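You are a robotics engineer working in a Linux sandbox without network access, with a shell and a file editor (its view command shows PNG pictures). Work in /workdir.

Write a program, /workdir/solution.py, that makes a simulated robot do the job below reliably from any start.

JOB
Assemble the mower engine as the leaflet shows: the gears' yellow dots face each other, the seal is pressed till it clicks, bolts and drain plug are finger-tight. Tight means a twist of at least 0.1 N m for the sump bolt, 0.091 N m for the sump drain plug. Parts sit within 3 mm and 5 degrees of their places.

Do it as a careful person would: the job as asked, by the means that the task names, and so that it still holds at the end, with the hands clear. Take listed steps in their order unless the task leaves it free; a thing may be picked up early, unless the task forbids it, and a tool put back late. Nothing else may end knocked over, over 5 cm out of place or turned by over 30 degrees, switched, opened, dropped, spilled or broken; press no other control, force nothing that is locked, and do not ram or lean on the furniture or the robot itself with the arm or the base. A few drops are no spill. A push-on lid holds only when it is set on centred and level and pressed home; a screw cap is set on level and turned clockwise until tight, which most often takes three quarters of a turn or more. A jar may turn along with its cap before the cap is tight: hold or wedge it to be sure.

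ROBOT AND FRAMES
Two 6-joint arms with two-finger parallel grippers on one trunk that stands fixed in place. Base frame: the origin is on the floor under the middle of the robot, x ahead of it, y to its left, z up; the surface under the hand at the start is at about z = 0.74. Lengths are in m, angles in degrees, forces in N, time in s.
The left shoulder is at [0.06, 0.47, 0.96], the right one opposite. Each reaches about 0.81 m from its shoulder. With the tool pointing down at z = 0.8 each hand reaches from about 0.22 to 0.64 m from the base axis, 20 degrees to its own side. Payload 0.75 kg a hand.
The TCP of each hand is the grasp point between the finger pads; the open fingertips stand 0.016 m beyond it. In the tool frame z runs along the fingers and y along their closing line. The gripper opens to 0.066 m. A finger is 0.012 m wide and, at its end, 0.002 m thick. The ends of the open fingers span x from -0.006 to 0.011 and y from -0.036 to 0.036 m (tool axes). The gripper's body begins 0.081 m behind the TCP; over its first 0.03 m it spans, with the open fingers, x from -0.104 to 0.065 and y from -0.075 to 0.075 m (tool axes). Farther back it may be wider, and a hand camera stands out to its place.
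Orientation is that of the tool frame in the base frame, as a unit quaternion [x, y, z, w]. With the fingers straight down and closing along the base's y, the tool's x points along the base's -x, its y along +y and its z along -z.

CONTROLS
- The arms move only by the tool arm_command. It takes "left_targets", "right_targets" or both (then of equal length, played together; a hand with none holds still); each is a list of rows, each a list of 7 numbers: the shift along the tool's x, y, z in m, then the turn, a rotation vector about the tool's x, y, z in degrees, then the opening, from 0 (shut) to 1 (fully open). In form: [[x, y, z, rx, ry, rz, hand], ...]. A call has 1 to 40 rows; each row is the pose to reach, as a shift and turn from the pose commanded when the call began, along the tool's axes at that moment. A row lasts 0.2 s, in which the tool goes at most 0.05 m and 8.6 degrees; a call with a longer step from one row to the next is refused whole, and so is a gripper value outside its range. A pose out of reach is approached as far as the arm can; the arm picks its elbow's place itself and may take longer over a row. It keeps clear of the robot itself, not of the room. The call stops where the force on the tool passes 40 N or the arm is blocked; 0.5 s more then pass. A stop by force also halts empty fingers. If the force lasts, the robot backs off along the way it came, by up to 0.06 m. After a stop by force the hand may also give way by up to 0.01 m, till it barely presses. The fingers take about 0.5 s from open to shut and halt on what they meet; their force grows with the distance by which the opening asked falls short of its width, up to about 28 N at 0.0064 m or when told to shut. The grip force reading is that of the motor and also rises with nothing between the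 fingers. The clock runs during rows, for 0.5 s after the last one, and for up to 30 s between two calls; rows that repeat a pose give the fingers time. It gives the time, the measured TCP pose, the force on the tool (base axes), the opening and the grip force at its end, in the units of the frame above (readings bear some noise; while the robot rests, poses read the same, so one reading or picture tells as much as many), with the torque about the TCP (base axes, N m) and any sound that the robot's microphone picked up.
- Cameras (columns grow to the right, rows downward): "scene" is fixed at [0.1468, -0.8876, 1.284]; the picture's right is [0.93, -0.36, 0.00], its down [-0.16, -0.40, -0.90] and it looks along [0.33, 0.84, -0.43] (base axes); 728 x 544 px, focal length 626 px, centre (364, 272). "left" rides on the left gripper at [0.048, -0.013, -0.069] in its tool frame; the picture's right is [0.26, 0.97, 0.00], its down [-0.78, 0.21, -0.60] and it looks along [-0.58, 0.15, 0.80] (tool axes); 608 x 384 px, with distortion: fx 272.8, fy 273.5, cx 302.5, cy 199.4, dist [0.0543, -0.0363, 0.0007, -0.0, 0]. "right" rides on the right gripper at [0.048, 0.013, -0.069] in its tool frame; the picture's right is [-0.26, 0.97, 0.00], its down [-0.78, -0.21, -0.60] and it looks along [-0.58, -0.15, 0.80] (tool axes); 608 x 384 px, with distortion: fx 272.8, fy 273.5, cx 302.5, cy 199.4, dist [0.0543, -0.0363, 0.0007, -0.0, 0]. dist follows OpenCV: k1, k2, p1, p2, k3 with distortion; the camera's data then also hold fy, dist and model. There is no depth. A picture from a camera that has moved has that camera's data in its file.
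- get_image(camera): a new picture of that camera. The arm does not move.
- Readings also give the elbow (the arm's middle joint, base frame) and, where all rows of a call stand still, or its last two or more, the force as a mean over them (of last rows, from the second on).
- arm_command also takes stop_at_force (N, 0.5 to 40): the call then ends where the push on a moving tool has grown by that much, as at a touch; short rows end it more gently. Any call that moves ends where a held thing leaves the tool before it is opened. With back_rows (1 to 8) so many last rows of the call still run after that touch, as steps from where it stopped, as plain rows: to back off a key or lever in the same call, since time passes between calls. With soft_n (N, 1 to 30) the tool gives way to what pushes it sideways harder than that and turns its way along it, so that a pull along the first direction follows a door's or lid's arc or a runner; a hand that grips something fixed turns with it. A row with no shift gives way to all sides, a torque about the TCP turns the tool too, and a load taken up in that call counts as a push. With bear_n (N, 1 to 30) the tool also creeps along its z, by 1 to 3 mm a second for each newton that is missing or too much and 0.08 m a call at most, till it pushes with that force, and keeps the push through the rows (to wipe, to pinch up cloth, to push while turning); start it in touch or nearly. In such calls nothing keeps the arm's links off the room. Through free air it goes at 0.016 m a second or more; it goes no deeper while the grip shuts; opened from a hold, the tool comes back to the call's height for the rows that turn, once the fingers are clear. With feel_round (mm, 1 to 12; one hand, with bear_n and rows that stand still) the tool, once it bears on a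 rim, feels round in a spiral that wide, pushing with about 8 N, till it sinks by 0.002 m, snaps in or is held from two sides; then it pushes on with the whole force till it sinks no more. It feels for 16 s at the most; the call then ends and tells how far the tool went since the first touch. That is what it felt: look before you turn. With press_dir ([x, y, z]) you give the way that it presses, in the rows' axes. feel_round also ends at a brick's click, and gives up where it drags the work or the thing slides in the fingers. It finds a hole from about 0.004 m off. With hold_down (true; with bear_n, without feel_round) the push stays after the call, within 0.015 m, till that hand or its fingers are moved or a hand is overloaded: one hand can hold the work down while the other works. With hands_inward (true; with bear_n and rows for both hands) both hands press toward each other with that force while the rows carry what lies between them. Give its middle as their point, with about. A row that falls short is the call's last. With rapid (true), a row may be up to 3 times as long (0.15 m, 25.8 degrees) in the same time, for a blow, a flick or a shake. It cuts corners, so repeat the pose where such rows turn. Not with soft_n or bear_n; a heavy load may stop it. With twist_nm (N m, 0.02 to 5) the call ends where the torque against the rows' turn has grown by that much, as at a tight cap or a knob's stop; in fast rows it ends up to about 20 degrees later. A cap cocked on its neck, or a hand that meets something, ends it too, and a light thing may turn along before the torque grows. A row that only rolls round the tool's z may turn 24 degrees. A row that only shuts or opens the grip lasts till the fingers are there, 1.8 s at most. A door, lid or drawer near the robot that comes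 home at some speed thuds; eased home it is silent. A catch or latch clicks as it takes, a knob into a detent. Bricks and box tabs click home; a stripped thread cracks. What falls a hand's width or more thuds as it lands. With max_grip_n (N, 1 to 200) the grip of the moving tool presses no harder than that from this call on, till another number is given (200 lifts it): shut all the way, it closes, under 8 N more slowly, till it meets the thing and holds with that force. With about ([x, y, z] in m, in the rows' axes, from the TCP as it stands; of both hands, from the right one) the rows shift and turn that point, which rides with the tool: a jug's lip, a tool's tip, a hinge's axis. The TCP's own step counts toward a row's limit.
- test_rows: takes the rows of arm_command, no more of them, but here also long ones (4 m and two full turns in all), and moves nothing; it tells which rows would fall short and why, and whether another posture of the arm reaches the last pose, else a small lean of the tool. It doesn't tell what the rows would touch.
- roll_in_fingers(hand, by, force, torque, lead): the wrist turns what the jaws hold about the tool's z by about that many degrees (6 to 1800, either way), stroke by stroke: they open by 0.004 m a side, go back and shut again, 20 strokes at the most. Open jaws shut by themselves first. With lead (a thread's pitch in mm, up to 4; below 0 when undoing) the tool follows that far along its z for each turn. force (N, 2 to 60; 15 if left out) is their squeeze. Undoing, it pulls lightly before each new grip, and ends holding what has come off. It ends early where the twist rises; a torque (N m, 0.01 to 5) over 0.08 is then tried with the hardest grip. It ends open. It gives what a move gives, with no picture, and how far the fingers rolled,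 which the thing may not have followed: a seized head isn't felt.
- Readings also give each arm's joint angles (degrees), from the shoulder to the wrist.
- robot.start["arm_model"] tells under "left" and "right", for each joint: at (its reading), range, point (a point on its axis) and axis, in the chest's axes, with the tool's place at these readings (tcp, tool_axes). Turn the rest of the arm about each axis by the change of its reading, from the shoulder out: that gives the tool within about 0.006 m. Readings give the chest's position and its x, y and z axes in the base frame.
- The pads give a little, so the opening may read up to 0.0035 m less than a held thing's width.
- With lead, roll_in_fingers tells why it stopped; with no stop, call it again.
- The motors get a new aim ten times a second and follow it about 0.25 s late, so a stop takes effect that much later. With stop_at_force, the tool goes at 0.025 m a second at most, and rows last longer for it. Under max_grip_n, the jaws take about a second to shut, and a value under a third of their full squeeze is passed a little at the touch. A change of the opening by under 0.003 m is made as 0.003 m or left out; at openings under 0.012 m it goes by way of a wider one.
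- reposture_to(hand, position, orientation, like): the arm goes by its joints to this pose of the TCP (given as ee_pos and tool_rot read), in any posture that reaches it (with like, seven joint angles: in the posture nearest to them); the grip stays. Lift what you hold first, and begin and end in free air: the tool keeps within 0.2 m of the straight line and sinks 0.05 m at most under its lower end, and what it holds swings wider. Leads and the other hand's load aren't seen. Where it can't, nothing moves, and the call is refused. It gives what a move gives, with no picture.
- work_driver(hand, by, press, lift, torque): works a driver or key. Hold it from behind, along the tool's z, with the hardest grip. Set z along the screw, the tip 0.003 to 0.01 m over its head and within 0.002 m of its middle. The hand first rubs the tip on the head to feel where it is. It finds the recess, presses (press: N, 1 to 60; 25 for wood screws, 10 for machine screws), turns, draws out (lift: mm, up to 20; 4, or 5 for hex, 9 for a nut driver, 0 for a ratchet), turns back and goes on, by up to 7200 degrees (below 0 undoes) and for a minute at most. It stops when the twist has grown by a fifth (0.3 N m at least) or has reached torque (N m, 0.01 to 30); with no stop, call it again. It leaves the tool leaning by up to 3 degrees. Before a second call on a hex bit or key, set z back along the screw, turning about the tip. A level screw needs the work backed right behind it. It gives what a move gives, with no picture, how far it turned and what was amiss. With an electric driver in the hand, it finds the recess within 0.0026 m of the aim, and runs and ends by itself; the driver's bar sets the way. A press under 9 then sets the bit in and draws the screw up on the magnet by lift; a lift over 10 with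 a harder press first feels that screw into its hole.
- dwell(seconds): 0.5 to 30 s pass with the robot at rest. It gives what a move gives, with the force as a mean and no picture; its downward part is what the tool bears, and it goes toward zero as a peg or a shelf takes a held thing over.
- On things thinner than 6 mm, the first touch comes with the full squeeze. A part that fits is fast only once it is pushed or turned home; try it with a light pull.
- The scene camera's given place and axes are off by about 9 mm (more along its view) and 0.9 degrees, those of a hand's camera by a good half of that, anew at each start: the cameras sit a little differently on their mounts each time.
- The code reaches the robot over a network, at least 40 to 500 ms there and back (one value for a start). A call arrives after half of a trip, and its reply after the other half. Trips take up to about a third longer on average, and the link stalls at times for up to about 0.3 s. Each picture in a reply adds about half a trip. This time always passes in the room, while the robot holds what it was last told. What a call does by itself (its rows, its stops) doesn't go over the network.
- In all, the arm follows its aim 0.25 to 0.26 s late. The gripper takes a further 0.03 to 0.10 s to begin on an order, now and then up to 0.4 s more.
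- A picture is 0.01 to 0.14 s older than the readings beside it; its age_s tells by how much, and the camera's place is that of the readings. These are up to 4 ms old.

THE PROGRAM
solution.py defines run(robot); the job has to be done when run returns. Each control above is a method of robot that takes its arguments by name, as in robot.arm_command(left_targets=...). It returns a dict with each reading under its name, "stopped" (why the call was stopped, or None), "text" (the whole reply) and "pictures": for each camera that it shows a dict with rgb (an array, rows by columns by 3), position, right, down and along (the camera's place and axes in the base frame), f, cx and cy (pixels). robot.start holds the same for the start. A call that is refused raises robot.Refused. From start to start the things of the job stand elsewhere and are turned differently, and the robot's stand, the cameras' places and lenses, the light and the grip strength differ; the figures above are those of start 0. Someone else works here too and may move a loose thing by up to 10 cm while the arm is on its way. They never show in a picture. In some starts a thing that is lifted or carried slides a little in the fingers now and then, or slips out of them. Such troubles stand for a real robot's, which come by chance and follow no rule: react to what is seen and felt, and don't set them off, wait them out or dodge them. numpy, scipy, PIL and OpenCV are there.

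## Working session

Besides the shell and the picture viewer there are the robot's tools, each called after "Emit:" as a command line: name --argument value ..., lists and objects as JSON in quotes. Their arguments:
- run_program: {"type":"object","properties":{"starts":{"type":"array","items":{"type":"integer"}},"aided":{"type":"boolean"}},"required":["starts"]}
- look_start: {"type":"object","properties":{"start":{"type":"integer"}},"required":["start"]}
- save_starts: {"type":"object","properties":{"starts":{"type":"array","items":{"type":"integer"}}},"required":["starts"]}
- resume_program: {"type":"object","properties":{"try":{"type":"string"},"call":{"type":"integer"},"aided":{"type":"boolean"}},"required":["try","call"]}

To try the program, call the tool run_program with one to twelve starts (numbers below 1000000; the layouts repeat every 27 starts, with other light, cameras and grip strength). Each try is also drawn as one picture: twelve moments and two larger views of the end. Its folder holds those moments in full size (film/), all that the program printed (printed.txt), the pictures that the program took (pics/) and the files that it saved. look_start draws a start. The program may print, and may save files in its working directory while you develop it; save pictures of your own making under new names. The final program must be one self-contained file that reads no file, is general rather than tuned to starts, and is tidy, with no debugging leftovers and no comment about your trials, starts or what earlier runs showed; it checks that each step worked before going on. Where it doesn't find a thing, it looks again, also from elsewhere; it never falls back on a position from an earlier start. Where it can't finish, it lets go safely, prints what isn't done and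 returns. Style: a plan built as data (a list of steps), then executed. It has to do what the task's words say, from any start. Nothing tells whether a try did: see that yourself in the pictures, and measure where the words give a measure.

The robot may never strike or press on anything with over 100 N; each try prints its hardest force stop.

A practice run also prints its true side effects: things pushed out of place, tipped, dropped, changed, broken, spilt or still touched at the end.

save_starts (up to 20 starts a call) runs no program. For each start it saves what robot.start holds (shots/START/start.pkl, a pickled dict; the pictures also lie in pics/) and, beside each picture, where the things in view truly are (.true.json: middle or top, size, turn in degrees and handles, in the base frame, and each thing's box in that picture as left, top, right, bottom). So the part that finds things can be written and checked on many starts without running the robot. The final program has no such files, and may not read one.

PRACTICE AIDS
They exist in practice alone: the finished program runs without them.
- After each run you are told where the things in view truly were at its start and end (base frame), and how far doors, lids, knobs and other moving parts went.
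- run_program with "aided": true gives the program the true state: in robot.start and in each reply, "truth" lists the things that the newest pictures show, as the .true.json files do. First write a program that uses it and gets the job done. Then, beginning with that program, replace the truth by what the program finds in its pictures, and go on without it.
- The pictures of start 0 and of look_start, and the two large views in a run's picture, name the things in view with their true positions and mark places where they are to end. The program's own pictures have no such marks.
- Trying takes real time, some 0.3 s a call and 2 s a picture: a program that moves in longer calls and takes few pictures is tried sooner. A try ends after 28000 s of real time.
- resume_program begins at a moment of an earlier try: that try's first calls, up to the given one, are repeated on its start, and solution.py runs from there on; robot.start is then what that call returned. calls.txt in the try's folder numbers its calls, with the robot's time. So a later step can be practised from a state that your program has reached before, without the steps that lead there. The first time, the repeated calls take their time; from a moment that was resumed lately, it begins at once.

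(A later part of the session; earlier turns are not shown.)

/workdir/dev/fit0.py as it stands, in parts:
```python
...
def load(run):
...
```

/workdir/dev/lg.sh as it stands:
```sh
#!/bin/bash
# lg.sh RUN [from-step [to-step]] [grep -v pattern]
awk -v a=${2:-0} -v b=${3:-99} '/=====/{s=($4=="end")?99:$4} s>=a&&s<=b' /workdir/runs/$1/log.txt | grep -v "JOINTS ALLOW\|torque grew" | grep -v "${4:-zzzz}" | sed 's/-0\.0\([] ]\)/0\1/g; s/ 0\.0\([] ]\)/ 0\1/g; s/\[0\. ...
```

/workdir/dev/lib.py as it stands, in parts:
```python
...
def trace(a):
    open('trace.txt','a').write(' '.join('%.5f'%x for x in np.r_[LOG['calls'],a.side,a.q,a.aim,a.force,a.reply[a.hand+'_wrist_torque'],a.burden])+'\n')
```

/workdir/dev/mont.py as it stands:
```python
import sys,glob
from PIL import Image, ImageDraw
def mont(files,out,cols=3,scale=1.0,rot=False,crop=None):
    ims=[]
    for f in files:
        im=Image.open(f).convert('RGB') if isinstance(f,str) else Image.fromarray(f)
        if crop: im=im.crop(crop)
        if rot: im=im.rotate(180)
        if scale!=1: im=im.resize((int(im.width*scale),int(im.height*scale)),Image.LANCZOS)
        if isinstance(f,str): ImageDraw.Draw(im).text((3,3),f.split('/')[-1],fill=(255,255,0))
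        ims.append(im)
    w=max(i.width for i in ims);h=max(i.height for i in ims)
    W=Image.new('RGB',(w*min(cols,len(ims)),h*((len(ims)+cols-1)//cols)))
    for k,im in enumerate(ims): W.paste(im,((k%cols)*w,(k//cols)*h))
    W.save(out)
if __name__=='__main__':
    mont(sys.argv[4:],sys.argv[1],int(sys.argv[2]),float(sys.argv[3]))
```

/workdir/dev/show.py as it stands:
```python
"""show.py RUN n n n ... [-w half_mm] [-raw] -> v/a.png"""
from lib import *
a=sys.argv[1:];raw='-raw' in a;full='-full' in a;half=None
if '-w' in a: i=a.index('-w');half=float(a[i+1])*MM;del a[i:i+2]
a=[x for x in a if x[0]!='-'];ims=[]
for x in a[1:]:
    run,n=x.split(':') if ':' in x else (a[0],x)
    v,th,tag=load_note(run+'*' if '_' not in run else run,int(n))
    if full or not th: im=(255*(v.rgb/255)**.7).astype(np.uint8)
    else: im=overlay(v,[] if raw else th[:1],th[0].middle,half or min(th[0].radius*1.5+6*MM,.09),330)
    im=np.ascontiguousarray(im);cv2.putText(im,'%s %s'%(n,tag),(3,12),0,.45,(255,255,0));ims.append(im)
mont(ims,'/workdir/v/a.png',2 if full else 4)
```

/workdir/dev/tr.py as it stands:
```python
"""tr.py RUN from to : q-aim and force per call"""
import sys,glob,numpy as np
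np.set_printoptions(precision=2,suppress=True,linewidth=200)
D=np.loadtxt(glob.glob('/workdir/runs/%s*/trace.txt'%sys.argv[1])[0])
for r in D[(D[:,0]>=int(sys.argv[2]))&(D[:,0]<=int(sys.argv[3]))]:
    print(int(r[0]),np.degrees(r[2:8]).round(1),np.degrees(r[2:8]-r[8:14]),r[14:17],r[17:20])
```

```bash
cd /workdir; awk '/^--- 108[57] /,/^--- 108[68] /' runs/055_start43/texts.txt | grep -v "^left" | cut -c1-260; cd dev; python tr.py 055_start43 1083 1090; grep -h -B3 -A1 "shut" ../runs/055_start{2,49,43}/log.txt | grep -A4 "at grip" | grep -A2 "recognise pulley" | grep shut; python show.py 055_start43 161 162 -w 70
```

```text
--- 1085 arm_command
t: 1897.5
right_ee_pos: [0.3218, -0.2182, 0.759]
right_tool_rot: [0.006, 1.0, -0.009, -0.013]
right_contact_force: [-2.5, -2.0, 2.0]
right_wrist_torque: [-0.08, 0.08, 0.06]
right_gripper_width: 0.066
right_finger_force: 0.0
right_joint angles: [43.7, 27.3, 0.0, 116.0, 0.5, 38.6, 44.0]
right_elbow: [0.198, -0.338, 1.199]
right joints allow a turn about the tool's z of: [130.0, -220.0]
chest position: [-0.0001, 0.0001, 0.9602]
chest axes: [[1.0, 0.0, 0.0], [0.0, 1.0, 0.0], [0.0, 0.0, 1.0]]
stops so far: 1, the hardest at 41 N
--- 1086 get_image
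--- 1087 arm_command
t: 1898.7
right_ee_pos: [0.3269, -0.2121, 0.7652]
right_tool_rot: [0.006, 1.0, -0.001, -0.005]
right_contact_force: [1.1, 1.5, 7.4]
right_mean force: [-5.5, -5.94, 18.32]
right_wrist_torque: [0.3, -0.05, -0.02]
right_gripper_width: 0.0505
right_finger_force: 34.0
right_joint angles: [43.8, 26.7, 0.0, 115.3, 0.6, 38.5, 44.0]
right_elbow: [0.1959, -0.3399, 1.2009]
right joints allow a turn about the tool's z of: [130.0, -220.0]
chest position: [-0.0002, 0.0002, 0.9602]
chest axes: [[1.0, 0.0, 0.0001], [0.0, 1.0, -0.0001], [-0.0001, 0.0001, 1.0]]
stops so far: 2, the hardest at 116 N
stopped in row 1 (right hand): the force on the tool passed its limit at 116 N (the readings are from after the stop); the commanded pose is now the measured one
--- 1088 reposture_to
1084 [ 43.7  23.9 116.    0.7  42.1  43.4] [ 0.13  0.09  0.62  0.17  0.21 -0.13] [-1.6 -1.   2.7] [-0.1  0.1  0. ]
1085 [ 43.7  27.3 116.    0.5  38.6  44. ] [-0.02  0.19  0.52  0.03  0.16 -0.15] [-2.5 -2.   2. ] [-0.08  0.08  0.06]
1087 [ 43.8  26.7 115.3   0.6  38.5  44. ] [ 0.07 -0.43 -0.19  0.15  0.08 -0.15] [1.1 1.5 7.4] [ 0.3  -0.05 -0.02]
1089 [ 43.8  22.3 115.5   0.8  43.3  43.7] [ 0.03  1.85  0.61  0.04 -0.09 -0.01] [ 0.3  1.1 -5.2] [ 0.07 -0.03  0.  ]
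1270  2099 shut 51.20 32.80 [-0.4 -0.0 0.5 0.0 0.1 0.1]
1301  2227 shut 49.70 33.00 [0.5 0.0 -0.5 -0.1 -0.3 0.3]
1087  1899 shut 50.50 34.00 [5.7 0.0 6.1 0.0 1.0 0.0]
1183  2083 shut 49.80 33.40 [0.9 -0.0 -0.2 0.1 -0.1 -0.3]
```

View /workdir/v/a.png

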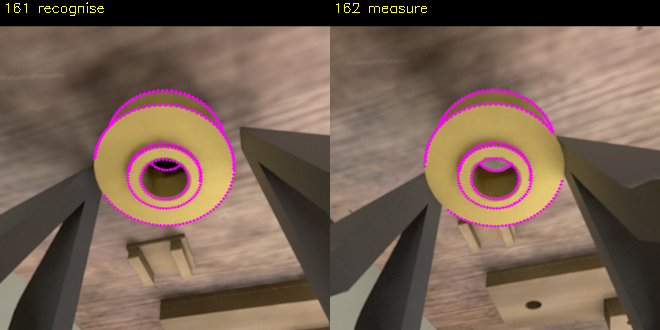

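```bash
cd /workdir/dev; cat > /tmp/q.py <<'X'
import glob,numpy as np,collections
R=collections.defaultdict(list)
for d in sorted(glob.glob('/workdir/runs/05[35]_*')+glob.glob('/workdir/runs/03[89]_*')):
    try: D=np.loadtxt(d+'/trace.txt')
    except: continue
    kind=None
    for l in open(d+'/log.txt'):
        w=l.split()
        if len(w)<4 or not w[0].isdigit(): continue
        if w[2]=='recognise': kind=w[3]
        if w[2]=='shut':
            i=np.flatnonzero(D[:,0]==int(w[0]))
            if len(i): R[kind].append(D[i[0],16]-D[i[0]-1,16])
for k,v in R.items(): print(k,len(v),np.sort(np.round(v)).astype(int)[-14:])
X
python - < /tmp/q.py; grep -h -B4 "force on the tool passed" ../runs/055_start{45,48,19}/log.txt | cut -c1-150; W=130 ./lg.sh 055_start2 16 16; W=130 ./lg.sh 055_start49 15 16 'recog\|measure'
```

```text
plug 5 [-2  0  1  3  5]
seal 2 [-1  2]
pulley 5 [-1  1  3  5  5]
timing 20 [0 1 1 1 1 1 2 2 2 2 2 3 4 7]
camshaft 20 [0 0 0 0 1 1 1 1 1 2 2 3 3 4]
governor 14 [-2 -1 -1 -1  0  0  1  1  1  2  2  2  2  4]
sleeve 12 [-2  0  0  0  0  0  1  1  1  1  2  2]
washer 17 [0 0 0 0 0 0 1 1 1 1 1 2 2 2]
bearing 15 [0 0 1 1 1 1 1 2 2 2 2 4 5 6]
dowel 31 [1 1 1 1 1 1 1 1 2 2 2 2 2 3]
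cover 23 [1 1 1 1 1 1 1 1 1 1 2 2 2 2]
bolt 29 [1 1 1 2 2 2 2 2 2 2 2 3 3 4]
 450   643 bear 17 [-0.0 0.2 11.6 0.3 0.3 0.0] [3.0 -2.3 19.1]
 451   644 bear 17 [-0.1 0.1 9.1 0.4 0.3 -0.0] [3.0 -2.5 19.3]
 452   646 bear 17 [0.1 0.4 6.0 0.4 0.4 0.0] [1.9 -1.8 19.9]
 453   648 bear 17 [-0.0 0.5 5.0 0.3 0.3 0.0] [2.8 -2.1 18.3]
 454   648 STOPPED stopped in row 1 (left hand): the force on the tool passed its limit at 40 N (the readings are from after the stop); the commanded 
--
 563  1343 bear 11 [-1.6 1.4 4.0 0.2 0.3 0.1] [-2.3 2.8 17.4]
 564  1345 bear 14 [-2.5 1.1 3.7 0.4 0.7 -0.1] [-7.8 8.3 24.2]
 565  1347 bear 17 [-2.9 1.0 3.8 0.4 0.7 -0.4] [-3.4 4.8 27.3]
 566  1349 bear 20 [-3.2 0.8 3.8 0.4 0.6 -0.3] [-6.8 5.3 26.5]
 567  1351 STOPPED stopped in row 4 (left hand): the force on the tool passed its limit at 40 N (the readings are from after the stop); the commanded 
--
 707  1680 bear 17 [0.7 -0.1 7.0 0.1 0.3 0.1] [2.9 -2.0 18.9]
 708  1682 bear 17 [0.8 0.2 3.2 0.2 0.4 0.1] [3.3 -2.4 21.7]
 709  1684 bear 17 [-0.4 0.0 3.4 0.0 0.2 -0.1] [3.1 -0.9 19.1]
 710  1686 bear 20 [-1.6 1.0 3.1 0.1 0.4 -0.2] [1.9 -1.3 19.6]
 711  1688 STOPPED stopped in row 5 (left hand): the force on the tool passed its limit at 40 N (the readings are from after the stop); the commanded 
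1261 ===== 16 pulley real 2953 cpu 64
1261 pick pulley right 0.37 H(4,0,0) 10.00
1264 recognise pulley [0.2 -0.1 0.2 0 0.0 0] 0.98 #149
1268 at grip [-0.2 0.2 0.1 0.2 0 -0.1]
1269 recognise pulley [-0.2 -0.1 -0.1 0 0.0 0] 0.90 #150
1270 shut 51.20 32.80 [-0.4 0 0.5 0 0.1 0.1]
1272 measure pulley [0.5 0 -0.9 -0.5 -0.6 -0.1] 0.84 51.20 #151
1274 measure pulley [0 0 0 0 0 0.0] 0.99 51.20 #152
1276 over mouth [-0.1 -0.4 -3.5 -0.3 0.1 -0.4]
1277 dipped -9.69 [0.2 1.0 0 0.4 -0.7 -0.2] [-5.2 -6.1 -1.5]
1278 measure pulley [-0.5 -0.1 0 0.2 -1.8 0] 0.98 51.20 #153
1279 seated 0.03 [-0.5 -0.1 0 -0.2 -0.1 0.2] [-2.9 -3.5 7.0]
1283 gauge pulley [-0.3 0.1 0.3 0 0 -175.2] 0.25 1.06 #154
1283 true pulley z -0.4 yaw -92.00 tilt 0 engine -64.6
1232 ===== 15 seal real 2832 cpu 114
1232 pick seal right 0.33 H(2.5,0,0) 10.00
1238 at grip [0.4 0.4 0.5 0 0 0.1]
1241 shut 33.80 0.60 [1.0 0 0.0 0 0.4 -0.1]
1251 over mouth [0.1 -0.5 -3.3 -0.4 0 -0.6]
1252 dipped -7.48 [1.3 0.5 0 0.4 -0.8 -0.5] [-2.0 -3.5 -0.8]
1257 seated 0.28 [-0.2 -0.2 0 -0.3 0 -0.6] [-2.8 -2.4 0.5]
1261 gauge seal [-0.2 0.5 2.3 0 0 0.5] 2.31 0.89 #141
1261 stand left 2.58 0.00
1265 gauge seal [-0.9 0.1 3.8 0 0 0.5] 3.78 0.76 #142
1265 stand right 5.04 0.00
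1269 gauge seal [-0.8 0 3.4 0 0 0.5] 3.37 0.78 #143
1269 stand right 3.92 6.00
1275 touched [-0.2 -0.1 2.0 0.2 -0.1 -0.3] [4.1 4.7 8.8]
1276 bear 2 [-0.8 -1.0 5.4 -0.2 0.2 0] [-4.4 -5.4 -0.2]
1277 bear 5 [-0.6 -0.8 4.9 -0.2 0 0.0] [-2.7 -3.2 6.2]
1278 HEARD snap
1278 bear 8 [-0.5 -0.8 3.8 -0.1 0.1 0] [4.4 5.4 14.2]
1279 bear 8 [-0.4 -0.8 3.8 -0.2 0.2 0] [-4.3 -4.7 11.4]
1280 bear 11 [-0.4 -0.8 3.6 -0.2 0.1 0] [-3.4 -3.2 14.7]
1281 bear 14 [-0.3 -0.7 3.7 -0.2 0.1 0] [-1.7 -0.6 19.1]
1282 bear 17 [-0.3 -0.7 3.6 -0.2 0.1 0] [1.1 3.4 25.1]
1283 bear 20 [-0.1 -0.6 3.4 -0.2 0 0] [5.1 4.7 28.7]
1284 bear 23 [-0.2 -0.5 3.5 -0.3 0.1 0.1] [-1.0 -0.4 31.0]
1285 bear 26 [-0.3 -0.7 3.6 -0.4 0.2 0.1] [-6.4 -7.3 28.4]
1285 pressed [-0.3 -0.7 0.6 -0.4 0.2 0.1] [-6.4 -7.3 28.4]
1288 gauge seal [0.2 -0.1 2.2 0 0 0.5] 2.16 0.96 #144
1288 stand left 2.86 0.00
1292 gauge seal [-1.0 -0.2 -0.8 0 0 0.5] -0.76 0.95 #145
1292 true seal z 0.6 yaw 133.00 tilt 0 engine -64.5
1292 ===== 16 pulley real 3007 cpu 120
1292 pick pulley right 0.37 H(4,0,0) 10.00
1299 at grip [-0.3 0.2 0.6 -0.1 -0.3 -0.1]
1301 shut 49.70 33.00 [0.5 0 -0.5 -0.1 -0.3 0.3]
1307 over mouth [-0.4 -0.1 -2.3 -0.2 0.2 0]
1308 dipped -6.20 [1.8 0.1 0 0.5 -0.3 -0.2] [-3.8 -3.3 -1.2]
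1310 seated -0.10 [1.4 -0.4 0 0.2 -0.1 -0.2] [-4.0 -3.9 5.1]
1314 gauge pulley [-0.1 0.4 0.8 0 0 -104.7] 0.81 1.04 #151
1314 true pulley z -0.7 yaw 16.00 tilt 0 engine -64.5
```

```bash
cd /workdir/dev; W=120 ./lg.sh 055_start45 2 2 'over mouth\|at grip' | head -48; W=120 ./lg.sh 055_start45 7 7 'stock' | head -50
```

```text
107 ===== 2 governor gear real 234 cpu 7
107 pick governor gear left 2.44 H(1.5,0,0) 10.00
111 recognise governor gear [-0.3 0.4 0.3 0 0.0 0] 1.47 #19
116 recognise governor gear [-0.1 0.2 0.2 0 0.0 -0.1] 1.55 #20
117 shut 42.90 31.00 [-0.8 0 -0.3 0 -0.2 0.1]
119 measure governor gear [0 -0.3 0 0.2 0 -0.2] 1.40 42.90 #21
121 measure governor gear [-0.1 0 0.2 0.2 -0.6 0.3] 1.28 42.90 #22
128 dipped -0.76 [-1.7 0.4 0 1.1 -0.1 -1.9] [0.1 -2.1 4.4]
129 measure governor gear [0 0 0.0 0 -0.1 0] 1.28 42.90 #23
135 dipped -0.67 [-1.7 0.6 0 0.4 -0.3 -0.3] [-1.9 2.6 4.2]
136 measure governor gear [-0.2 0 0.2 0.2 -0.1 0] 1.34 42.90 #24
142 dipped -0.92 [-1.5 0.7 0 0.7 -0.1 -0.9] [-0.9 0.8 5.3]
143 measure governor gear [0.1 0 -0.2 0 0.4 -0.1] 1.36 42.90 #25
153 dipped -0.75 [-1.3 0.7 0 0.9 -0.2 -0.4] [-1.5 1.6 6.4]
154 measure governor gear [0 0 -0.1 0 0.1 0] 1.36 42.90 #26
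162 dipped 1.91 [0.9 0.7 0 0.3 -0.1 -0.9] [1.5 -0.6 13.5]
163 measure governor gear [0 0 0 0 0 -0.1] 1.35 42.90 #27
170 dipped -3.35 [-1.8 0.9 0 -0.1 -0.2 0.7] [2.8 -4.2 2.5]
171 measure governor gear [0 0 0.0 0 0.2 0] 1.36 42.90 #28
176 dipped 1.98 [-0.1 -1.3 0 0.5 0 0.2] [0.7 0.5 10.2]
177 measure governor gear [0 0 -0.1 0 -0.1 0] 1.32 42.90 #29
183 dipped 1.88 [0.2 2.1 0 0.5 -0.2 -0.5] [2.5 -1.3 13.0]
184 measure governor gear [-0.1 0 0.2 0 0.0 0] 1.36 42.90 #30
192 dipped -3.39 [-1.8 0.7 0 0.3 0.1 -0.5] [0.9 -2.2 2.2]
193 measure governor gear [0.1 0 -0.1 0 0.1 0] 1.36 42.90 #31
200 dipped 1.70 [1.0 0 0.0 0.5 -0.1 -0.5] [-0.3 -0.4 9.4]
201 measure governor gear [-0.1 0 0.1 -0.1 0.1 0] 1.35 42.90 #32
201 TROUBLE the governor gear does not go in
202 measure governor gear [0 0 -0.1 0 0.1 0] 1.36 42.90 #33
204 measure governor gear [0 -0.1 -0.1 0 0.3 0] 1.50 42.90 #34
206 down [-1.9 -0.1 -0.4 0 0 0.1]
281 stock bolt [0.7 -0.3 0.7] 0.86
281 found
281 pick governor gear left 1.93 H(1.5,0,0) 0.00
284 recognise governor gear [-0.4 0.1 0.2 0 0.0 -0.1] 1.49 #35
289 recognise governor gear [0 -0.1 0.3 0 0.0 0.1] 1.49 #36
290 shut 42.90 30.80 [-0.2 0 0.3 0 0.1 0]
292 measure governor gear [-0.6 -0.3 -0.3 0 -0.6 0.2] 1.47 42.90 #37
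294 measure governor gear [0 0 -0.1 0 -0.1 0] 1.47 42.90 #38
302 dipped -9.33 [0.5 0.1 0 -0.8 -1.0 0.4] [-3.8 4.7 0.5]
303 measure governor gear [0 0 0 0 -0.1 0.1] 1.48 42.90 #39
304 seated 0.84 [-0.1 0.8 0 -0.3 -0.1 0.1] [-0.3 2.1 13.7]
308 gauge governor gear [0.1 -0.7 0.8 0.1 0 -85.2] 0.77 1.43 #40
308 true governor gear z -0.2 yaw -84.00 tilt 0 engine -64.9
806 ===== 7 dowel real 1832 cpu 67
809 recognise cover [0 0.3 0.3 0 0.0 0] 1.00 #108
815 at grip [0.4 0.5 -0.4 0.2 -0.5 0.6]
816 recognise cover [0 0 0 0 0.0 0.1] 0.99 #109
817 shut 44.50 30.70 [0.1 0 0.7 0.5 0.4 -0.5]
818 haul [13.6 54.6 59.4 -18.5 30.1 -149.7] -0.01 10.65
819 haul [13.6 54.4 57.9 -17.6 31.7 -150.5] -0.00 10.70
820 haul [13.6 54.0 58.2 -17.6 31.6 -150.5] 0.00 10.68
821 haul [13.6 53.8 58.8 -17.8 31.3 -150.3] 0.00 10.66
822 haul [13.6 53.5 58.9 -17.8 31.1 -150.3] 0.00 10.66
823 haul [13.6 53.2 59.6 -18.0 30.8 -150.1] 0.00 10.63
824 haul [13.6 52.9 59.9 -18.1 30.6 -149.9] 0.00 10.62
825 haul [13.6 52.6 60.7 -18.3 30.4 -149.7] 0.00 10.59
826 haul [13.6 52.3 61.4 -18.5 30.0 -149.5] 0.00 10.56
827 haul [13.6 51.9 62.0 -18.6 29.7 -149.3] 0.00 10.54
828 haul [13.6 51.7 62.4 -18.8 29.4 -149.1] 0.00 10.52
829 haul [13.6 51.3 63.3 -19.1 29.0 -148.9] 0.00 10.49
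830 haul [13.6 51.1 63.9 -19.5 28.7 -148.3] 0.00 10.46
831 haul [13.6 50.8 64.3 -19.5 28.6 -148.3] 0.00 10.45
832 haul [13.6 50.4 65.3 -19.8 28.0 -148.0] 0.00 10.40
833 haul [13.6 50.2 65.6 -19.9 28.0 -147.9] 0.00 10.39
834 haul [13.6 49.8 66.3 -20.2 27.8 -147.7] 0.00 10.35
835 haul [13.7 49.5 66.8 -20.5 27.6 -147.5] 0.00 10.33
836 haul [13.7 49.2 67.5 -20.7 27.2 -147.3] 0.00 10.30
837 haul [13.7 48.9 68.2 -21.1 26.9 -146.9] 0.00 10.27
838 haul [13.7 48.5 68.6 -21.2 26.7 -146.7] 0.00 10.25
839 haul [13.7 48.2 69.3 -21.4 26.4 -146.4] 0.00 10.22
840 haul [13.7 47.9 70.3 -21.8 25.9 -146.1] 0.00 10.17
841 haul [13.7 47.6 70.8 -22.1 25.7 -145.7] 0.00 10.15
842 haul [13.7 47.3 71.2 -22.2 25.4 -145.6] 0.00 10.13
843 haul [13.7 47.0 71.9 -22.6 25.1 -145.1] 0.00 10.10
844 haul [13.7 46.7 72.5 -22.7 24.8 -145.0] 0.00 10.07
845 haul [13.7 46.3 73.2 -23.1 24.5 -144.6] 0.00 10.04
846 haul [13.7 46.0 73.7 -23.4 24.3 -144.2] 0.00 10.01
847 haul [13.8 45.6 74.6 -23.8 23.9 -143.8] 0.00 9.97
848 haul [13.7 45.4 75.1 -24.0 23.6 -143.6] 0.00 9.95
849 haul [13.7 45.0 75.8 -24.2 23.3 -143.4] 0.00 9.91
850 haul [13.7 44.7 76.7 -24.9 22.9 -142.6] 0.00 9.87
851 haul [13.7 44.3 77.2 -25.1 22.7 -142.4] 0.00 9.84
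852 haul [13.8 44.0 77.9 -25.6 22.3 -141.8] 0.00 9.80
853 haul [13.8 43.7 78.5 -25.9 22.1 -141.6] 0.00 9.77
854 haul [13.8 43.3 79.2 -26.4 21.6 -141.0] 0.00 9.73
855 haul [13.8 43.0 79.9 -26.7 21.4 -140.7] 0.00 9.70
856 haul [13.8 42.6 80.7 -27.4 21.0 -139.9] 0.00 9.66
857 haul [13.8 42.3 81.3 -27.8 20.7 -139.5] 0.00 9.62
858 haul [13.8 41.9 82.0 -28.2 20.4 -139.0] 0.00 9.59
859 haul [13.8 41.6 82.7 -28.4 20.5 -138.6] 0.00 9.54
860 haul [13.8 41.3 83.1 -28.8 20.4 -138.1] 0.00 9.51
861 haul [13.8 40.9 83.8 -29.5 20.1 -137.3] 0.00 9.48
862 haul [13.9 40.5 84.4 -29.8 19.9 -137.1] 0.00 9.44
```

```bash
cd /workdir/dev; W=120 ./lg.sh 055_start45 6 7 'stock\|haul\|bear\|over mouth\|at grip' | head -90; python - <<'X'
from lib import *
D=pickle.load(open('/workdir/runs/055_start45/s7.pkl','rb'))
print([(k,(T[:3,3]/MM).round(),m) for k,T,m in D['things'] if k in('dowel','cover')])
X
```

```text
458 ===== 6 dowel real 882 cpu 30
458 pick dowel right 5.60 H(9.5,0,0) 20.00
462 recognise dowel [0.2 -0.2 0 0 0.0 0] 1.19 #66
470 recognise dowel [-0.2 -0.1 -0.1 0 0.0 0] 1.21 #67
471 shut 8.60 31.20 [1.0 0 0.4 0 0.4 -0.1]
473 measure dowel [0.2 -0.2 0.2 0.1 0.4 0] 1.34 8.60 #68
475 measure dowel [0.2 -0.1 -0.3 0.2 0 0] 1.25 8.60 #69
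477 down [0.3 -0.8 0.4 0.1 0 0]
481 recognise dowel [0.7 -0.4 0 0.0 0 0.0] 1.28 #70
481 pick dowel left 1.17 H(9.5,0,0) 0.00
485 recognise dowel [-0.2 0.2 0 0.0 0 0.0] 1.22 #71
488 recognise dowel [0 0.1 0.1 0 0.0 0] 1.32 #72
489 shut 8.60 31.30 [0.1 0 -0.8 0 -0.1 0.3]
491 measure dowel [0.1 -0.2 -0.1 0 0.5 0] 1.25 8.60 #73
493 slid? 1.04 1.23 [4.5 -0.9 1.0 0.4 19.6 -0.4]
493 measure dowel [4.5 -0.9 1.0 0.4 19.6 -0.4] 1.23 8.60 #74
495 slid? 0.60 0.76 [4.6 -0.7 9.3 0.5 -1.0 -0.2]
495 measure dowel [-0.1 0.2 -0.2 0 0 0.0] 0.60 8.60 #75
504 dipped -1.83 [-0.3 0.1 0 0.1 0 0.6] [-5.0 4.7 9.3]
510 measure dowel [-0.3 0.1 -0.2 0 -0.5 0] 0.73 8.60 #76
512 slid? 0.47 1.10 [3.5 -0.5 -3.7 -0.1 5.1 -0.4]
512 measure dowel [2.9 -0.5 -1.6 0 7.4 -0.3] 1.05 8.60 #77
519 dipped -2.37 [0.3 -0.5 0 0.1 -0.1 0.3] [-4.8 3.9 9.0]
525 measure dowel [-0.4 0.1 -0.5 0 0.4 0] 0.53 8.60 #78
527 slid? 0.33 0.90 [-0.2 0.7 7.4 -0.5 -5.8 -0.1]
527 measure dowel [1.2 0.4 2.7 -0.2 -8.3 0.1] 0.84 8.60 #79
533 dipped -6.43 [0.5 -1.6 0 0.1 -0.4 0.2] [-0.6 0.3 3.5]
534 slid? 0.45 0.90 [-2.2 -0.2 -2.3 0 15.8 0]
534 measure dowel [-2.2 -0.2 -2.3 0 15.8 0] 0.90 8.60 #80
536 slid? 0.22 0.93 [2.6 0.1 8.6 -0.1 -4.6 0]
536 measure dowel [2.6 0.1 8.6 -0.1 -4.6 0] 0.93 8.60 #81
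545 dipped -8.69 [1.8 -3.0 0 -0.9 -0.6 1.6] [-3.5 1.7 1.0]
546 measure dowel [-0.3 -0.3 0.1 0.1 -0.3 0.1] 0.62 8.60 #82
548 slid? 0.46 0.93 [3.4 -0.4 6.7 0.4 17.4 0]
548 measure dowel [3.4 -0.4 6.7 0.4 17.4 0] 0.93 8.60 #83
548 TROUBLE the left arm does not reach
549 measure dowel [-0.1 0 0.2 -0.1 -0.3 0] 0.94 8.60 #84
551 measure dowel [0.4 0.1 -0.4 -0.1 1.0 -0.1] 0.11 8.60 #85
553 down [-1.0 -0.2 0.9 0 0.1 0]
628 found (cover [700.3 348.6 760.3] 0.00 0.98) (dowel [609.9 330.4 750.1] 0.00 0.88)
631 recognise cover [-0.3 0.2 0.1 0 0.0 -0.1] 0.98 #86
640 recognise cover [-0.3 0.3 -0.1 0 0.0 0.1] 0.93 #87
641 shut 44.50 30.40 [-0.4 0 0.2 0.2 0.2 -0.2]
689 measure cover [2.2 -0.3 1.0 0.3 2.2 -0.7] 1.01 44.20 #88
691 measure cover [0 0 0.1 0 0.0 0] 0.94 44.20 #89
696 down [-0.3 1.4 -2.7 0.2 0.1 0.1]
700 recognise cover [0.4 1.6 -0.3 0 0.0 0.2] 0.98 #90
700 pick dowel right 7.14 H(9.5,0,0) 30.00
704 recognise dowel [-0.4 -0.5 -0.1 0 0.0 0] 1.28 #91
714 recognise dowel [0.1 -0.1 -0.2 0 0.0 0] 1.15 #92
715 shut 8.60 31.30 [3.0 0 -0.2 0.1 0.6 0.1]
717 measure dowel [-1.4 -0.3 0 0.1 -0.4 -0.1] 1.36 8.60 #93
719 measure dowel [-0.1 0 0.3 0 0 0] 1.28 8.60 #94
721 down [-2.4 -0.1 -1.5 -0.3 0.1 0]
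725 recognise dowel [0.4 -0.7 -0.1 0 0.0 0] 1.24 #95
725 pick dowel left 1.17 H(9.5,0,0) 0.00
729 recognise dowel [0.1 0.5 0 0 0.0 0] 1.26 #96
733 recognise dowel [0 -0.1 0 0.0 0 0.0] 1.27 #97
734 shut 8.60 30.90 [-0.2 0 0.4 0 0.1 0]
736 measure dowel [0.5 -0.2 -0.1 0 0.6 0] 1.31 8.60 #98
738 measure dowel [0.2 -0.1 0 0.1 0.3 0] 1.22 8.60 #99
747 dipped 0.46 [-0.9 0.1 0 -0.6 0.1 0.5] [-0.6 1.1 12.0]
748 measure dowel [0.1 0 -0.1 0 0.1 0] 1.15 8.60 #100
750 measure dowel [-0.1 -0.1 0 0.1 -0.1 0] 1.19 8.60 #101
755 dipped 0.47 [-1.1 0 0.0 -0.2 0 0.5] [-2.9 2.6 11.5]
756 measure dowel [0 0 0 0 0 0] 1.14 8.60 #102
758 measure dowel [0 0 0 0 -0.1 0] 1.19 8.60 #103
765 dipped -2.53 [-0.3 1.8 0 0 -0.4 0.6] [-0.3 0 6.4]
769 measure dowel [0.1 0 -0.1 0 0.3 0] 1.19 8.60 #104
780 seated 1.19 [0.1 1.4 0 -0.8 0.8 0.4] [0.7 -1.8 -4.3]
784 gauge dowel [-0.2 -0.6 3.0 0 0 159.6] 3.02 1.12 #105
784 stand left 1.33 0.00
786 gauge dowel [-0.3 -0.4 2.5 -0.1 0 159.6] 2.47 1.08 #106
786 stand left 0.00 0.00
792 touched [1.1 -0.6 4.2 0 -0.2 -0.2] [-2.5 2.2 5.2]
803 pressed [1.5 0.2 2.0 -0.1 -0.2 -0.1] [2.9 -2.5 34.9]
806 gauge dowel [-0.5 0 1.8 0 0.0 159.6] 1.77 1.21 #107
806 true dowel z 0.4 yaw 6.00 tilt 0 engine -64.9
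806 ===== 7 dowel real 1832 cpu 67
809 recognise cover [0 0.3 0.3 0 0.0 0] 1.00 #108
816 recognise cover [0 0 0 0 0.0 0.1] 0.99 #109
817 shut 44.50 30.70 [0.1 0 0.7 0.5 0.4 -0.5]
865 measure cover [0.7 -0.4 0.4 0.4 1.5 -0.2] 1.01 44.20 #110
867 measure cover [0 0 0 0.0 0 0] 0.97 44.20 #111
872 down [-4.4 1.3 -8.0 0.3 1.3 0]
876 recognise cover [0 0.8 0 0 0.0 -0.1] 1.00 #112
876 pick dowel left inf H(9.5,0,0) 140.00
876 TROUBLE no hand can bring the dowel to its place
948 found (dowel [614.1 329.9 754.5] 2.44 1.13)
951 recognise cover [-0.5 0.2 -0.2 0 0.0 -0.1] 1.00 #113
[('dowel', array([454., 147., 803.]), 7), ('cover', array([719., 341., 740.]), 0), ('dowel', array([610., 330., 740.]), 0)]
```

```bash
cd /workdir/dev; cat show.py; python show.py 055_start45 73 74 75 76 77 78 79 80 81 82 -w 28
```

```text
"""show.py RUN n n n ... [-w half_mm] [-raw] -> v/a.png"""
from lib import *
a=sys.argv[1:];raw='-raw' in a;full='-full' in a;half=None
if '-w' in a: i=a.index('-w');half=float(a[i+1])*MM;del a[i:i+2]
a=[x for x in a if x[0]!='-'];ims=[]
for x in a[1:]:
    run,n=x.split(':') if ':' in x else (a[0],x)
    v,th,tag=load_note(run+'*' if '_' not in run else run,int(n))
    if full or not th: im=(255*(v.rgb/255)**.7).astype(np.uint8)
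    else: im=overlay(v,[] if raw else th[:1],th[0].middle,half or min(th[0].radius*1.5+6*MM,.09),330)
    im=np.ascontiguousarray(im);cv2.putText(im,'%s %s'%(n,tag),(3,12),0,.45,(255,255,0));ims.append(im)
mont(ims,'/workdir/v/a.png',2 if full else 4)
```

View /workdir/v/a.png

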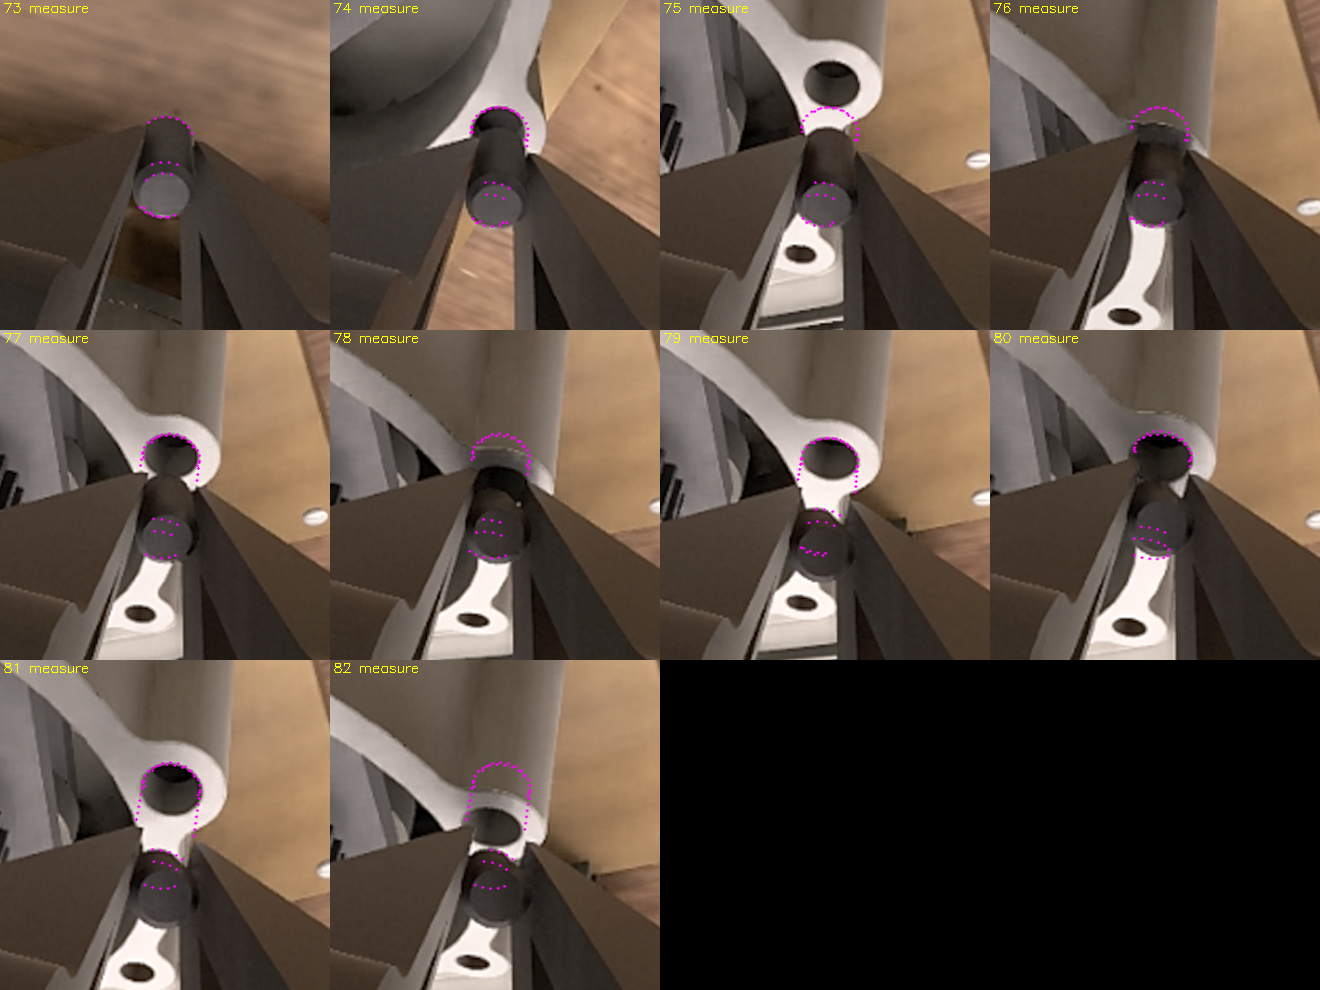

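```bash
cd /workdir/dev; for r in 48:9 50:9 52:6 19:9; do echo == $r; W=125 ./lg.sh 055_start${r%:*} ${r#*:} ${r#*:} 'stock\|haul\|bear\|over mouth\|at grip' | grep -v "recognise dowel\|measure dowel" | head -36; done; grep -c haul ../runs/055_start*/log.txt
```

```text
== 48:9
721 ===== 9 cover real 1790 cpu 64
721 pick cover left 5.59 H(27,0,0) 20.00
723 recognise cover [-0.3 0.1 -0.2 0 0.0 0] 0.99 #83
733 recognise cover [-0.3 0.1 0.2 0 0.0 0] 0.93 #84
734 shut 45.70 28.10 [-0.5 0 -0.3 -0.1 0.1 0.2]
786 measure cover [-0.3 -0.1 -0.2 -0.3 -1.5 0.1] 0.43 44.30 #85
786 TROUBLE the cover is not in the fingers
787 measure cover [-0.4 0 -0.1 -0.3 -1.6 0.1] 0.44 44.30 #86
789 measure cover [-0.2 0.1 -0.3 -0.5 -1.5 -0.1] 0.41 44.30 #87
795 down [-3.2 0.8 -7.6 0 1.0 0.7]
870 found (cover [711.3 366.7 760.3] 0.00 1.03)
870 pick cover left 5.85 H(27,0,0) 20.00
873 recognise cover [-0.4 0.1 -0.3 0 0.0 0] 0.95 #88
878 recognise cover [-0.1 0.1 0.3 0 0.0 0] 0.88 #89
879 shut 45.70 28.20 [-1.5 0 -1.2 0.1 -0.7 -0.3]
935 measure cover [-0.5 0.1 0 0.1 -1.0 -0.2] 0.87 45.70 #90
937 measure cover [0 0 -0.1 0 -0.1 0] 0.91 45.70 #91
944 dipped -3.88 [-0.7 -0.9 0.3 -0.3 0.1 0.2] [0.2 0.9 -3.0]
946 measure cover [0 0 0 0 0 0] 0.93 45.70 #92
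956 dipped -5.64 [-0.1 -1.1 0.4 -0.4 0 0.4] [-0.8 1.2 -3.5]
957 measure cover [0 0 0.0 0 0 0] 0.92 45.70 #93
970 dipped 2.40 [-1.5 -0.5 0.1 0 0.5 0.6] [-6.0 5.4 7.2]
977 measure cover [0.4 -0.1 0.6 0.6 0.1 -1.3] 0.59 45.40 #94
983 seated 8.97 [-0.2 -1.2 0.1 0 -0.2 0.3] [2.1 0.3 9.5]
986 stand left 0.00 0.00
988 gauge cover [0.4 -0.9 9.1 0.2 0.6 3.0] 9.27 0.94 #95
988 stand left 0.00 0.00
991 touched [-0.3 -0.1 11.1 0.1 0 -0.1] [-2.0 3.2 6.9]
996 pressed [-0.8 0.2 11.0 0.1 0.2 -0.1] [-3.2 2.9 16.9]
998 stand left 0.00 0.00
1000 gauge cover [0.3 -0.8 9.5 0.2 0.6 2.9] 9.60 0.95 #96
1000 stand left 0.00 0.00
1005 touched [0.1 -0.9 11.1 -0.1 -0.3 0] [-2.0 2.9 5.4]
1010 pressed [-1.4 -0.4 10.7 0.1 0.1 -0.1] [-3.2 3.6 17.0]
1012 stand left 0.00 0.00
1014 gauge cover [0.6 -0.7 9.5 0.2 0.6 2.9] 9.62 0.94 #97
== 50:9
364 ===== 9 cover real 815 cpu 23
364 pick cover left 11.84 H(27,0,0) 30.00
366 recognise cover [-0.3 0.1 -0.1 0 0.0 0.2] 0.96 #63
369 recognise cover [0 0.1 -0.8 0 0.0 -0.1] 0.87 #64
370 shut 45.60 31.60 [0.8 0 0.6 0 0 0]
376 slid? 0.34 0.59 [10.0 0.3 4.9 -0.4 23.1 0.2]
376 measure cover [10.0 0.3 4.9 -0.4 23.1 0.2] 0.59 44.50 #65
378 measure cover [-0.3 0.1 0.3 -0.1 -0.2 0] 0.57 44.50 #66
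380 down [-0.8 -0.4 -1.2 0.1 0 0.1]
384 recognise cover [1.2 -1.4 -0.1 0 0.0 -2.8] 0.64 #67
384 pick cover left 4.25 H(27,0,0) 20.00
386 recognise cover [-0.2 -0.1 0.3 0 0.0 -6.1] 1.00 #68
391 recognise cover [0.2 0.2 0.4 0 0.0 0] 0.95 #69
392 shut 45.60 32.10 [0.4 0 0.2 0 -0.2 0.1]
394 slid? 0.46 0.89 [-9.9 0.7 -4.6 0.6 -17.3 -3.1]
394 measure cover [-9.9 0.7 -4.6 0.6 -17.3 -3.1] 0.89 45.40 #70
396 slid? 0.27 0.53 [-15.5 0.1 -14.2 -0.2 -34.0 0.1]
396 measure cover [-15.5 0.1 -14.2 -0.2 -34.0 0.1] 0.53 44.80 #71
396 TROUBLE the cover lies badly in the fingers
397 measure cover [0 0 -0.1 0.3 0 -0.1] 0.50 44.80 #72
397 TROUBLE the left arm does not reach
398 measure cover [0.1 0 -0.1 0.5 0.1 -0.1] 0.52 44.80 #73
398 TROUBLE the left arm does not reach
399 measure cover [0 0 0 0.2 0.1 0] 0.48 44.80 #74
399 TROUBLE the left arm does not reach
400 measure cover [0.1 0 -0.4 0.2 -0.1 0] 0.52 44.80 #75
400 TROUBLE the left arm does not reach
401 measure cover [0 0 -0.1 0.3 0 -0.1] 0.51 44.80 #76
401 TROUBLE the left arm does not reach
401 FAIL the cover could not be fitted
== 52:6
212 ===== 6 dowel real 539 cpu 13
212 pick dowel right 1.33 H(9.5,0,0) 0.00
221 shut 8.60 32.40 [-0.1 0 -0.8 0 -0.1 -0.1]
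232 dipped -0.55 [0.4 -0.7 0 0.2 0.1 0] [-5.5 -5.1 6.7]
251 seated 2.61 [0 0.2 0 0.1 -0.5 0] [-1.7 -1.7 2.2]
255 gauge dowel [0.8 -0.2 -5.2 0 0 -175.0] -5.24 0.61 #45
255 stand right 1.85 0.00
258 gauge dowel [0.7 -0.1 -5.4 0 0 -175.0] -5.43 0.66 #46
258 stand right 4.32 0.00
260 gauge dowel [0.8 0 -3.4 0 0 -175.0] -3.41 0.53 #47
260 TROUBLE the dowel does not show in its place
333 found (dowel [582.7 155.7 755.5] 0.89 1.32)
336 recognise cover [0.3 0.6 0 0 0.0 0.3] 0.85 #48
340 recognise cover [0.3 -0.2 0 0 0.0 -0.2] 0.83 #49
341 shut 45.80 33.20 [0.7 0 0.4 0.1 0.2 0.1]
431 slid? 0.34 0.51 [-9.7 0.1 11.9 0.1 -26.2 0]
431 measure cover [0.7 0.4 -0.7 -0.5 0.8 -0.1] 0.34 44.20 #50
431 TROUBLE the cover is not in the fingers
432 slid? 0.32 0.53 [-9.7 0.2 11.8 -0.5 -26.1 -0.5]
432 measure cover [-9.7 0.2 11.8 -0.5 -26.1 -0.5] 0.53 44.20 #51
432 TROUBLE the left arm does not reach
433 measure cover [0 0 0 0 0 -0.2] 0.55 44.20 #52
433 TROUBLE the left arm does not reach
434 measure cover [0 0 0 0.1 0 0] 0.54 44.20 #53
434 TROUBLE the left arm does not reach
435 measure cover [0 0 0 0.1 0 0.2] 0.53 44.20 #54
435 TROUBLE the left arm does not reach
435 FAIL the dowel could not be fitted
436 measure cover [0 -0.1 0 0.0 0 -0.3] 0.52 44.20 #55
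== 19:9
901 ===== 9 cover real 2085 cpu 103
901 pick cover left 3.64 H(27,0,0) 10.00
903 recognise cover [0.1 0.2 0.1 0 0.0 0] 0.98 #103
907 recognise cover [-0.1 -0.3 0 0.0 0 -0.1] 0.92 #104
908 shut 45.80 33.00 [0.3 0 0.1 0 0 0.1]
916 slid? 0.26 0.50 [14.2 0 0.4 0.2 27.3 0]
916 measure cover [0.1 0.1 0.4 -0.2 0.1 -0.3] 0.26 44.40 #105
916 TROUBLE the cover is not in the fingers
917 slid? 0.29 0.49 [14.6 0.3 0.1 -0.3 27.5 0.2]
917 measure cover [-0.1 0.1 0.5 -0.2 0.1 0] 0.29 44.40 #106
919 slid? 0.29 0.45 [10.4 0.3 1.5 -0.2 21.0 0]
919 measure cover [-0.2 -0.2 0.3 0.2 -0.4 0.4] 0.29 44.40 #107
923 down [-0.5 1.1 -4.1 0 0.4 0]
998 found (cover [612.4 366.5 760.4] 0.00 1.06)
998 pick cover left 3.22 H(27,0,0) 10.00
1001 recognise cover [-0.3 0.2 0 0 0.0 0] 1.00 #108
1011 recognise cover [0.3 -0.2 0.1 0 0.0 0] 0.91 #109
1012 shut 44.40 32.90 [0.9 0 0.6 0 0.6 0.1]
1040 measure cover [0.5 0.2 0.8 0 0.5 -0.1] 0.90 44.40 #110
1043 slid? 0.64 0.93 [1.5 -0.1 2.4 0.1 2.9 -0.5]
1043 measure cover [1.5 -0.1 2.4 0.1 2.9 -0.5] 0.93 44.40 #111
1053 dipped -5.60 [2.0 -1.8 0.7 -0.7 -0.5 0.1] [-3.9 3.9 -5.2]
1054 measure cover [0 0 0 0 0 0.0] 0.95 44.40 #112
1063 dipped -4.39 [1.6 -0.3 0.4 -0.4 -0.1 0.1] [-3.8 3.5 -4.0]
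1064 measure cover [0 0 0 0 0 0] 0.93 44.40 #113
1077 dipped -3.69 [0.7 -1.1 0.1 -0.1 0 -0.2] [0.3 -1.2 -2.5]
1081 measure cover [0.9 -0.1 -0.1 0.2 1.5 -0.1] 0.92 44.40 #114
1097 dipped -4.69 [0.8 -1.5 0 -0.1 -0.5 -0.1] [-1.7 2.1 -4.4]
1098 measure cover [0 0 0.0 0 0.0 0] 0.93 44.40 #115
1099 seated 0.71 [-0.3 -0.8 0.2 -0.2 0 0] [-1.6 3.4 1.7]
1102 stand left 0.00 0.00
1104 gauge cover [0.4 -0.4 0.4 0 0.1 0.1] 0.46 1.02 #116
1104 true cover z 0.1 yaw -90.00 tilt 0 engine -64.4
../runs/055_start19/log.txt:49
../runs/055_start2/log.txt:38
../runs/055_start43/log.txt:4
../runs/055_start45/log.txt:365
../runs/055_start48/log.txt:149
../runs/055_start49/log.txt:0
../runs/055_start50/log.txt:5
../runs/055_start52/log.txt:93
```

```bash
cd /workdir/dev; python show.py x 055_start48:85 055_start48:90 055_start50:64 055_start50:65 055_start50:70 055_start50:71 055_start52:49 055_start52:51 055_start19:104 055_start19:105 055_start19:110 055_start48:94 -w 110
```

```text
(no output)
```

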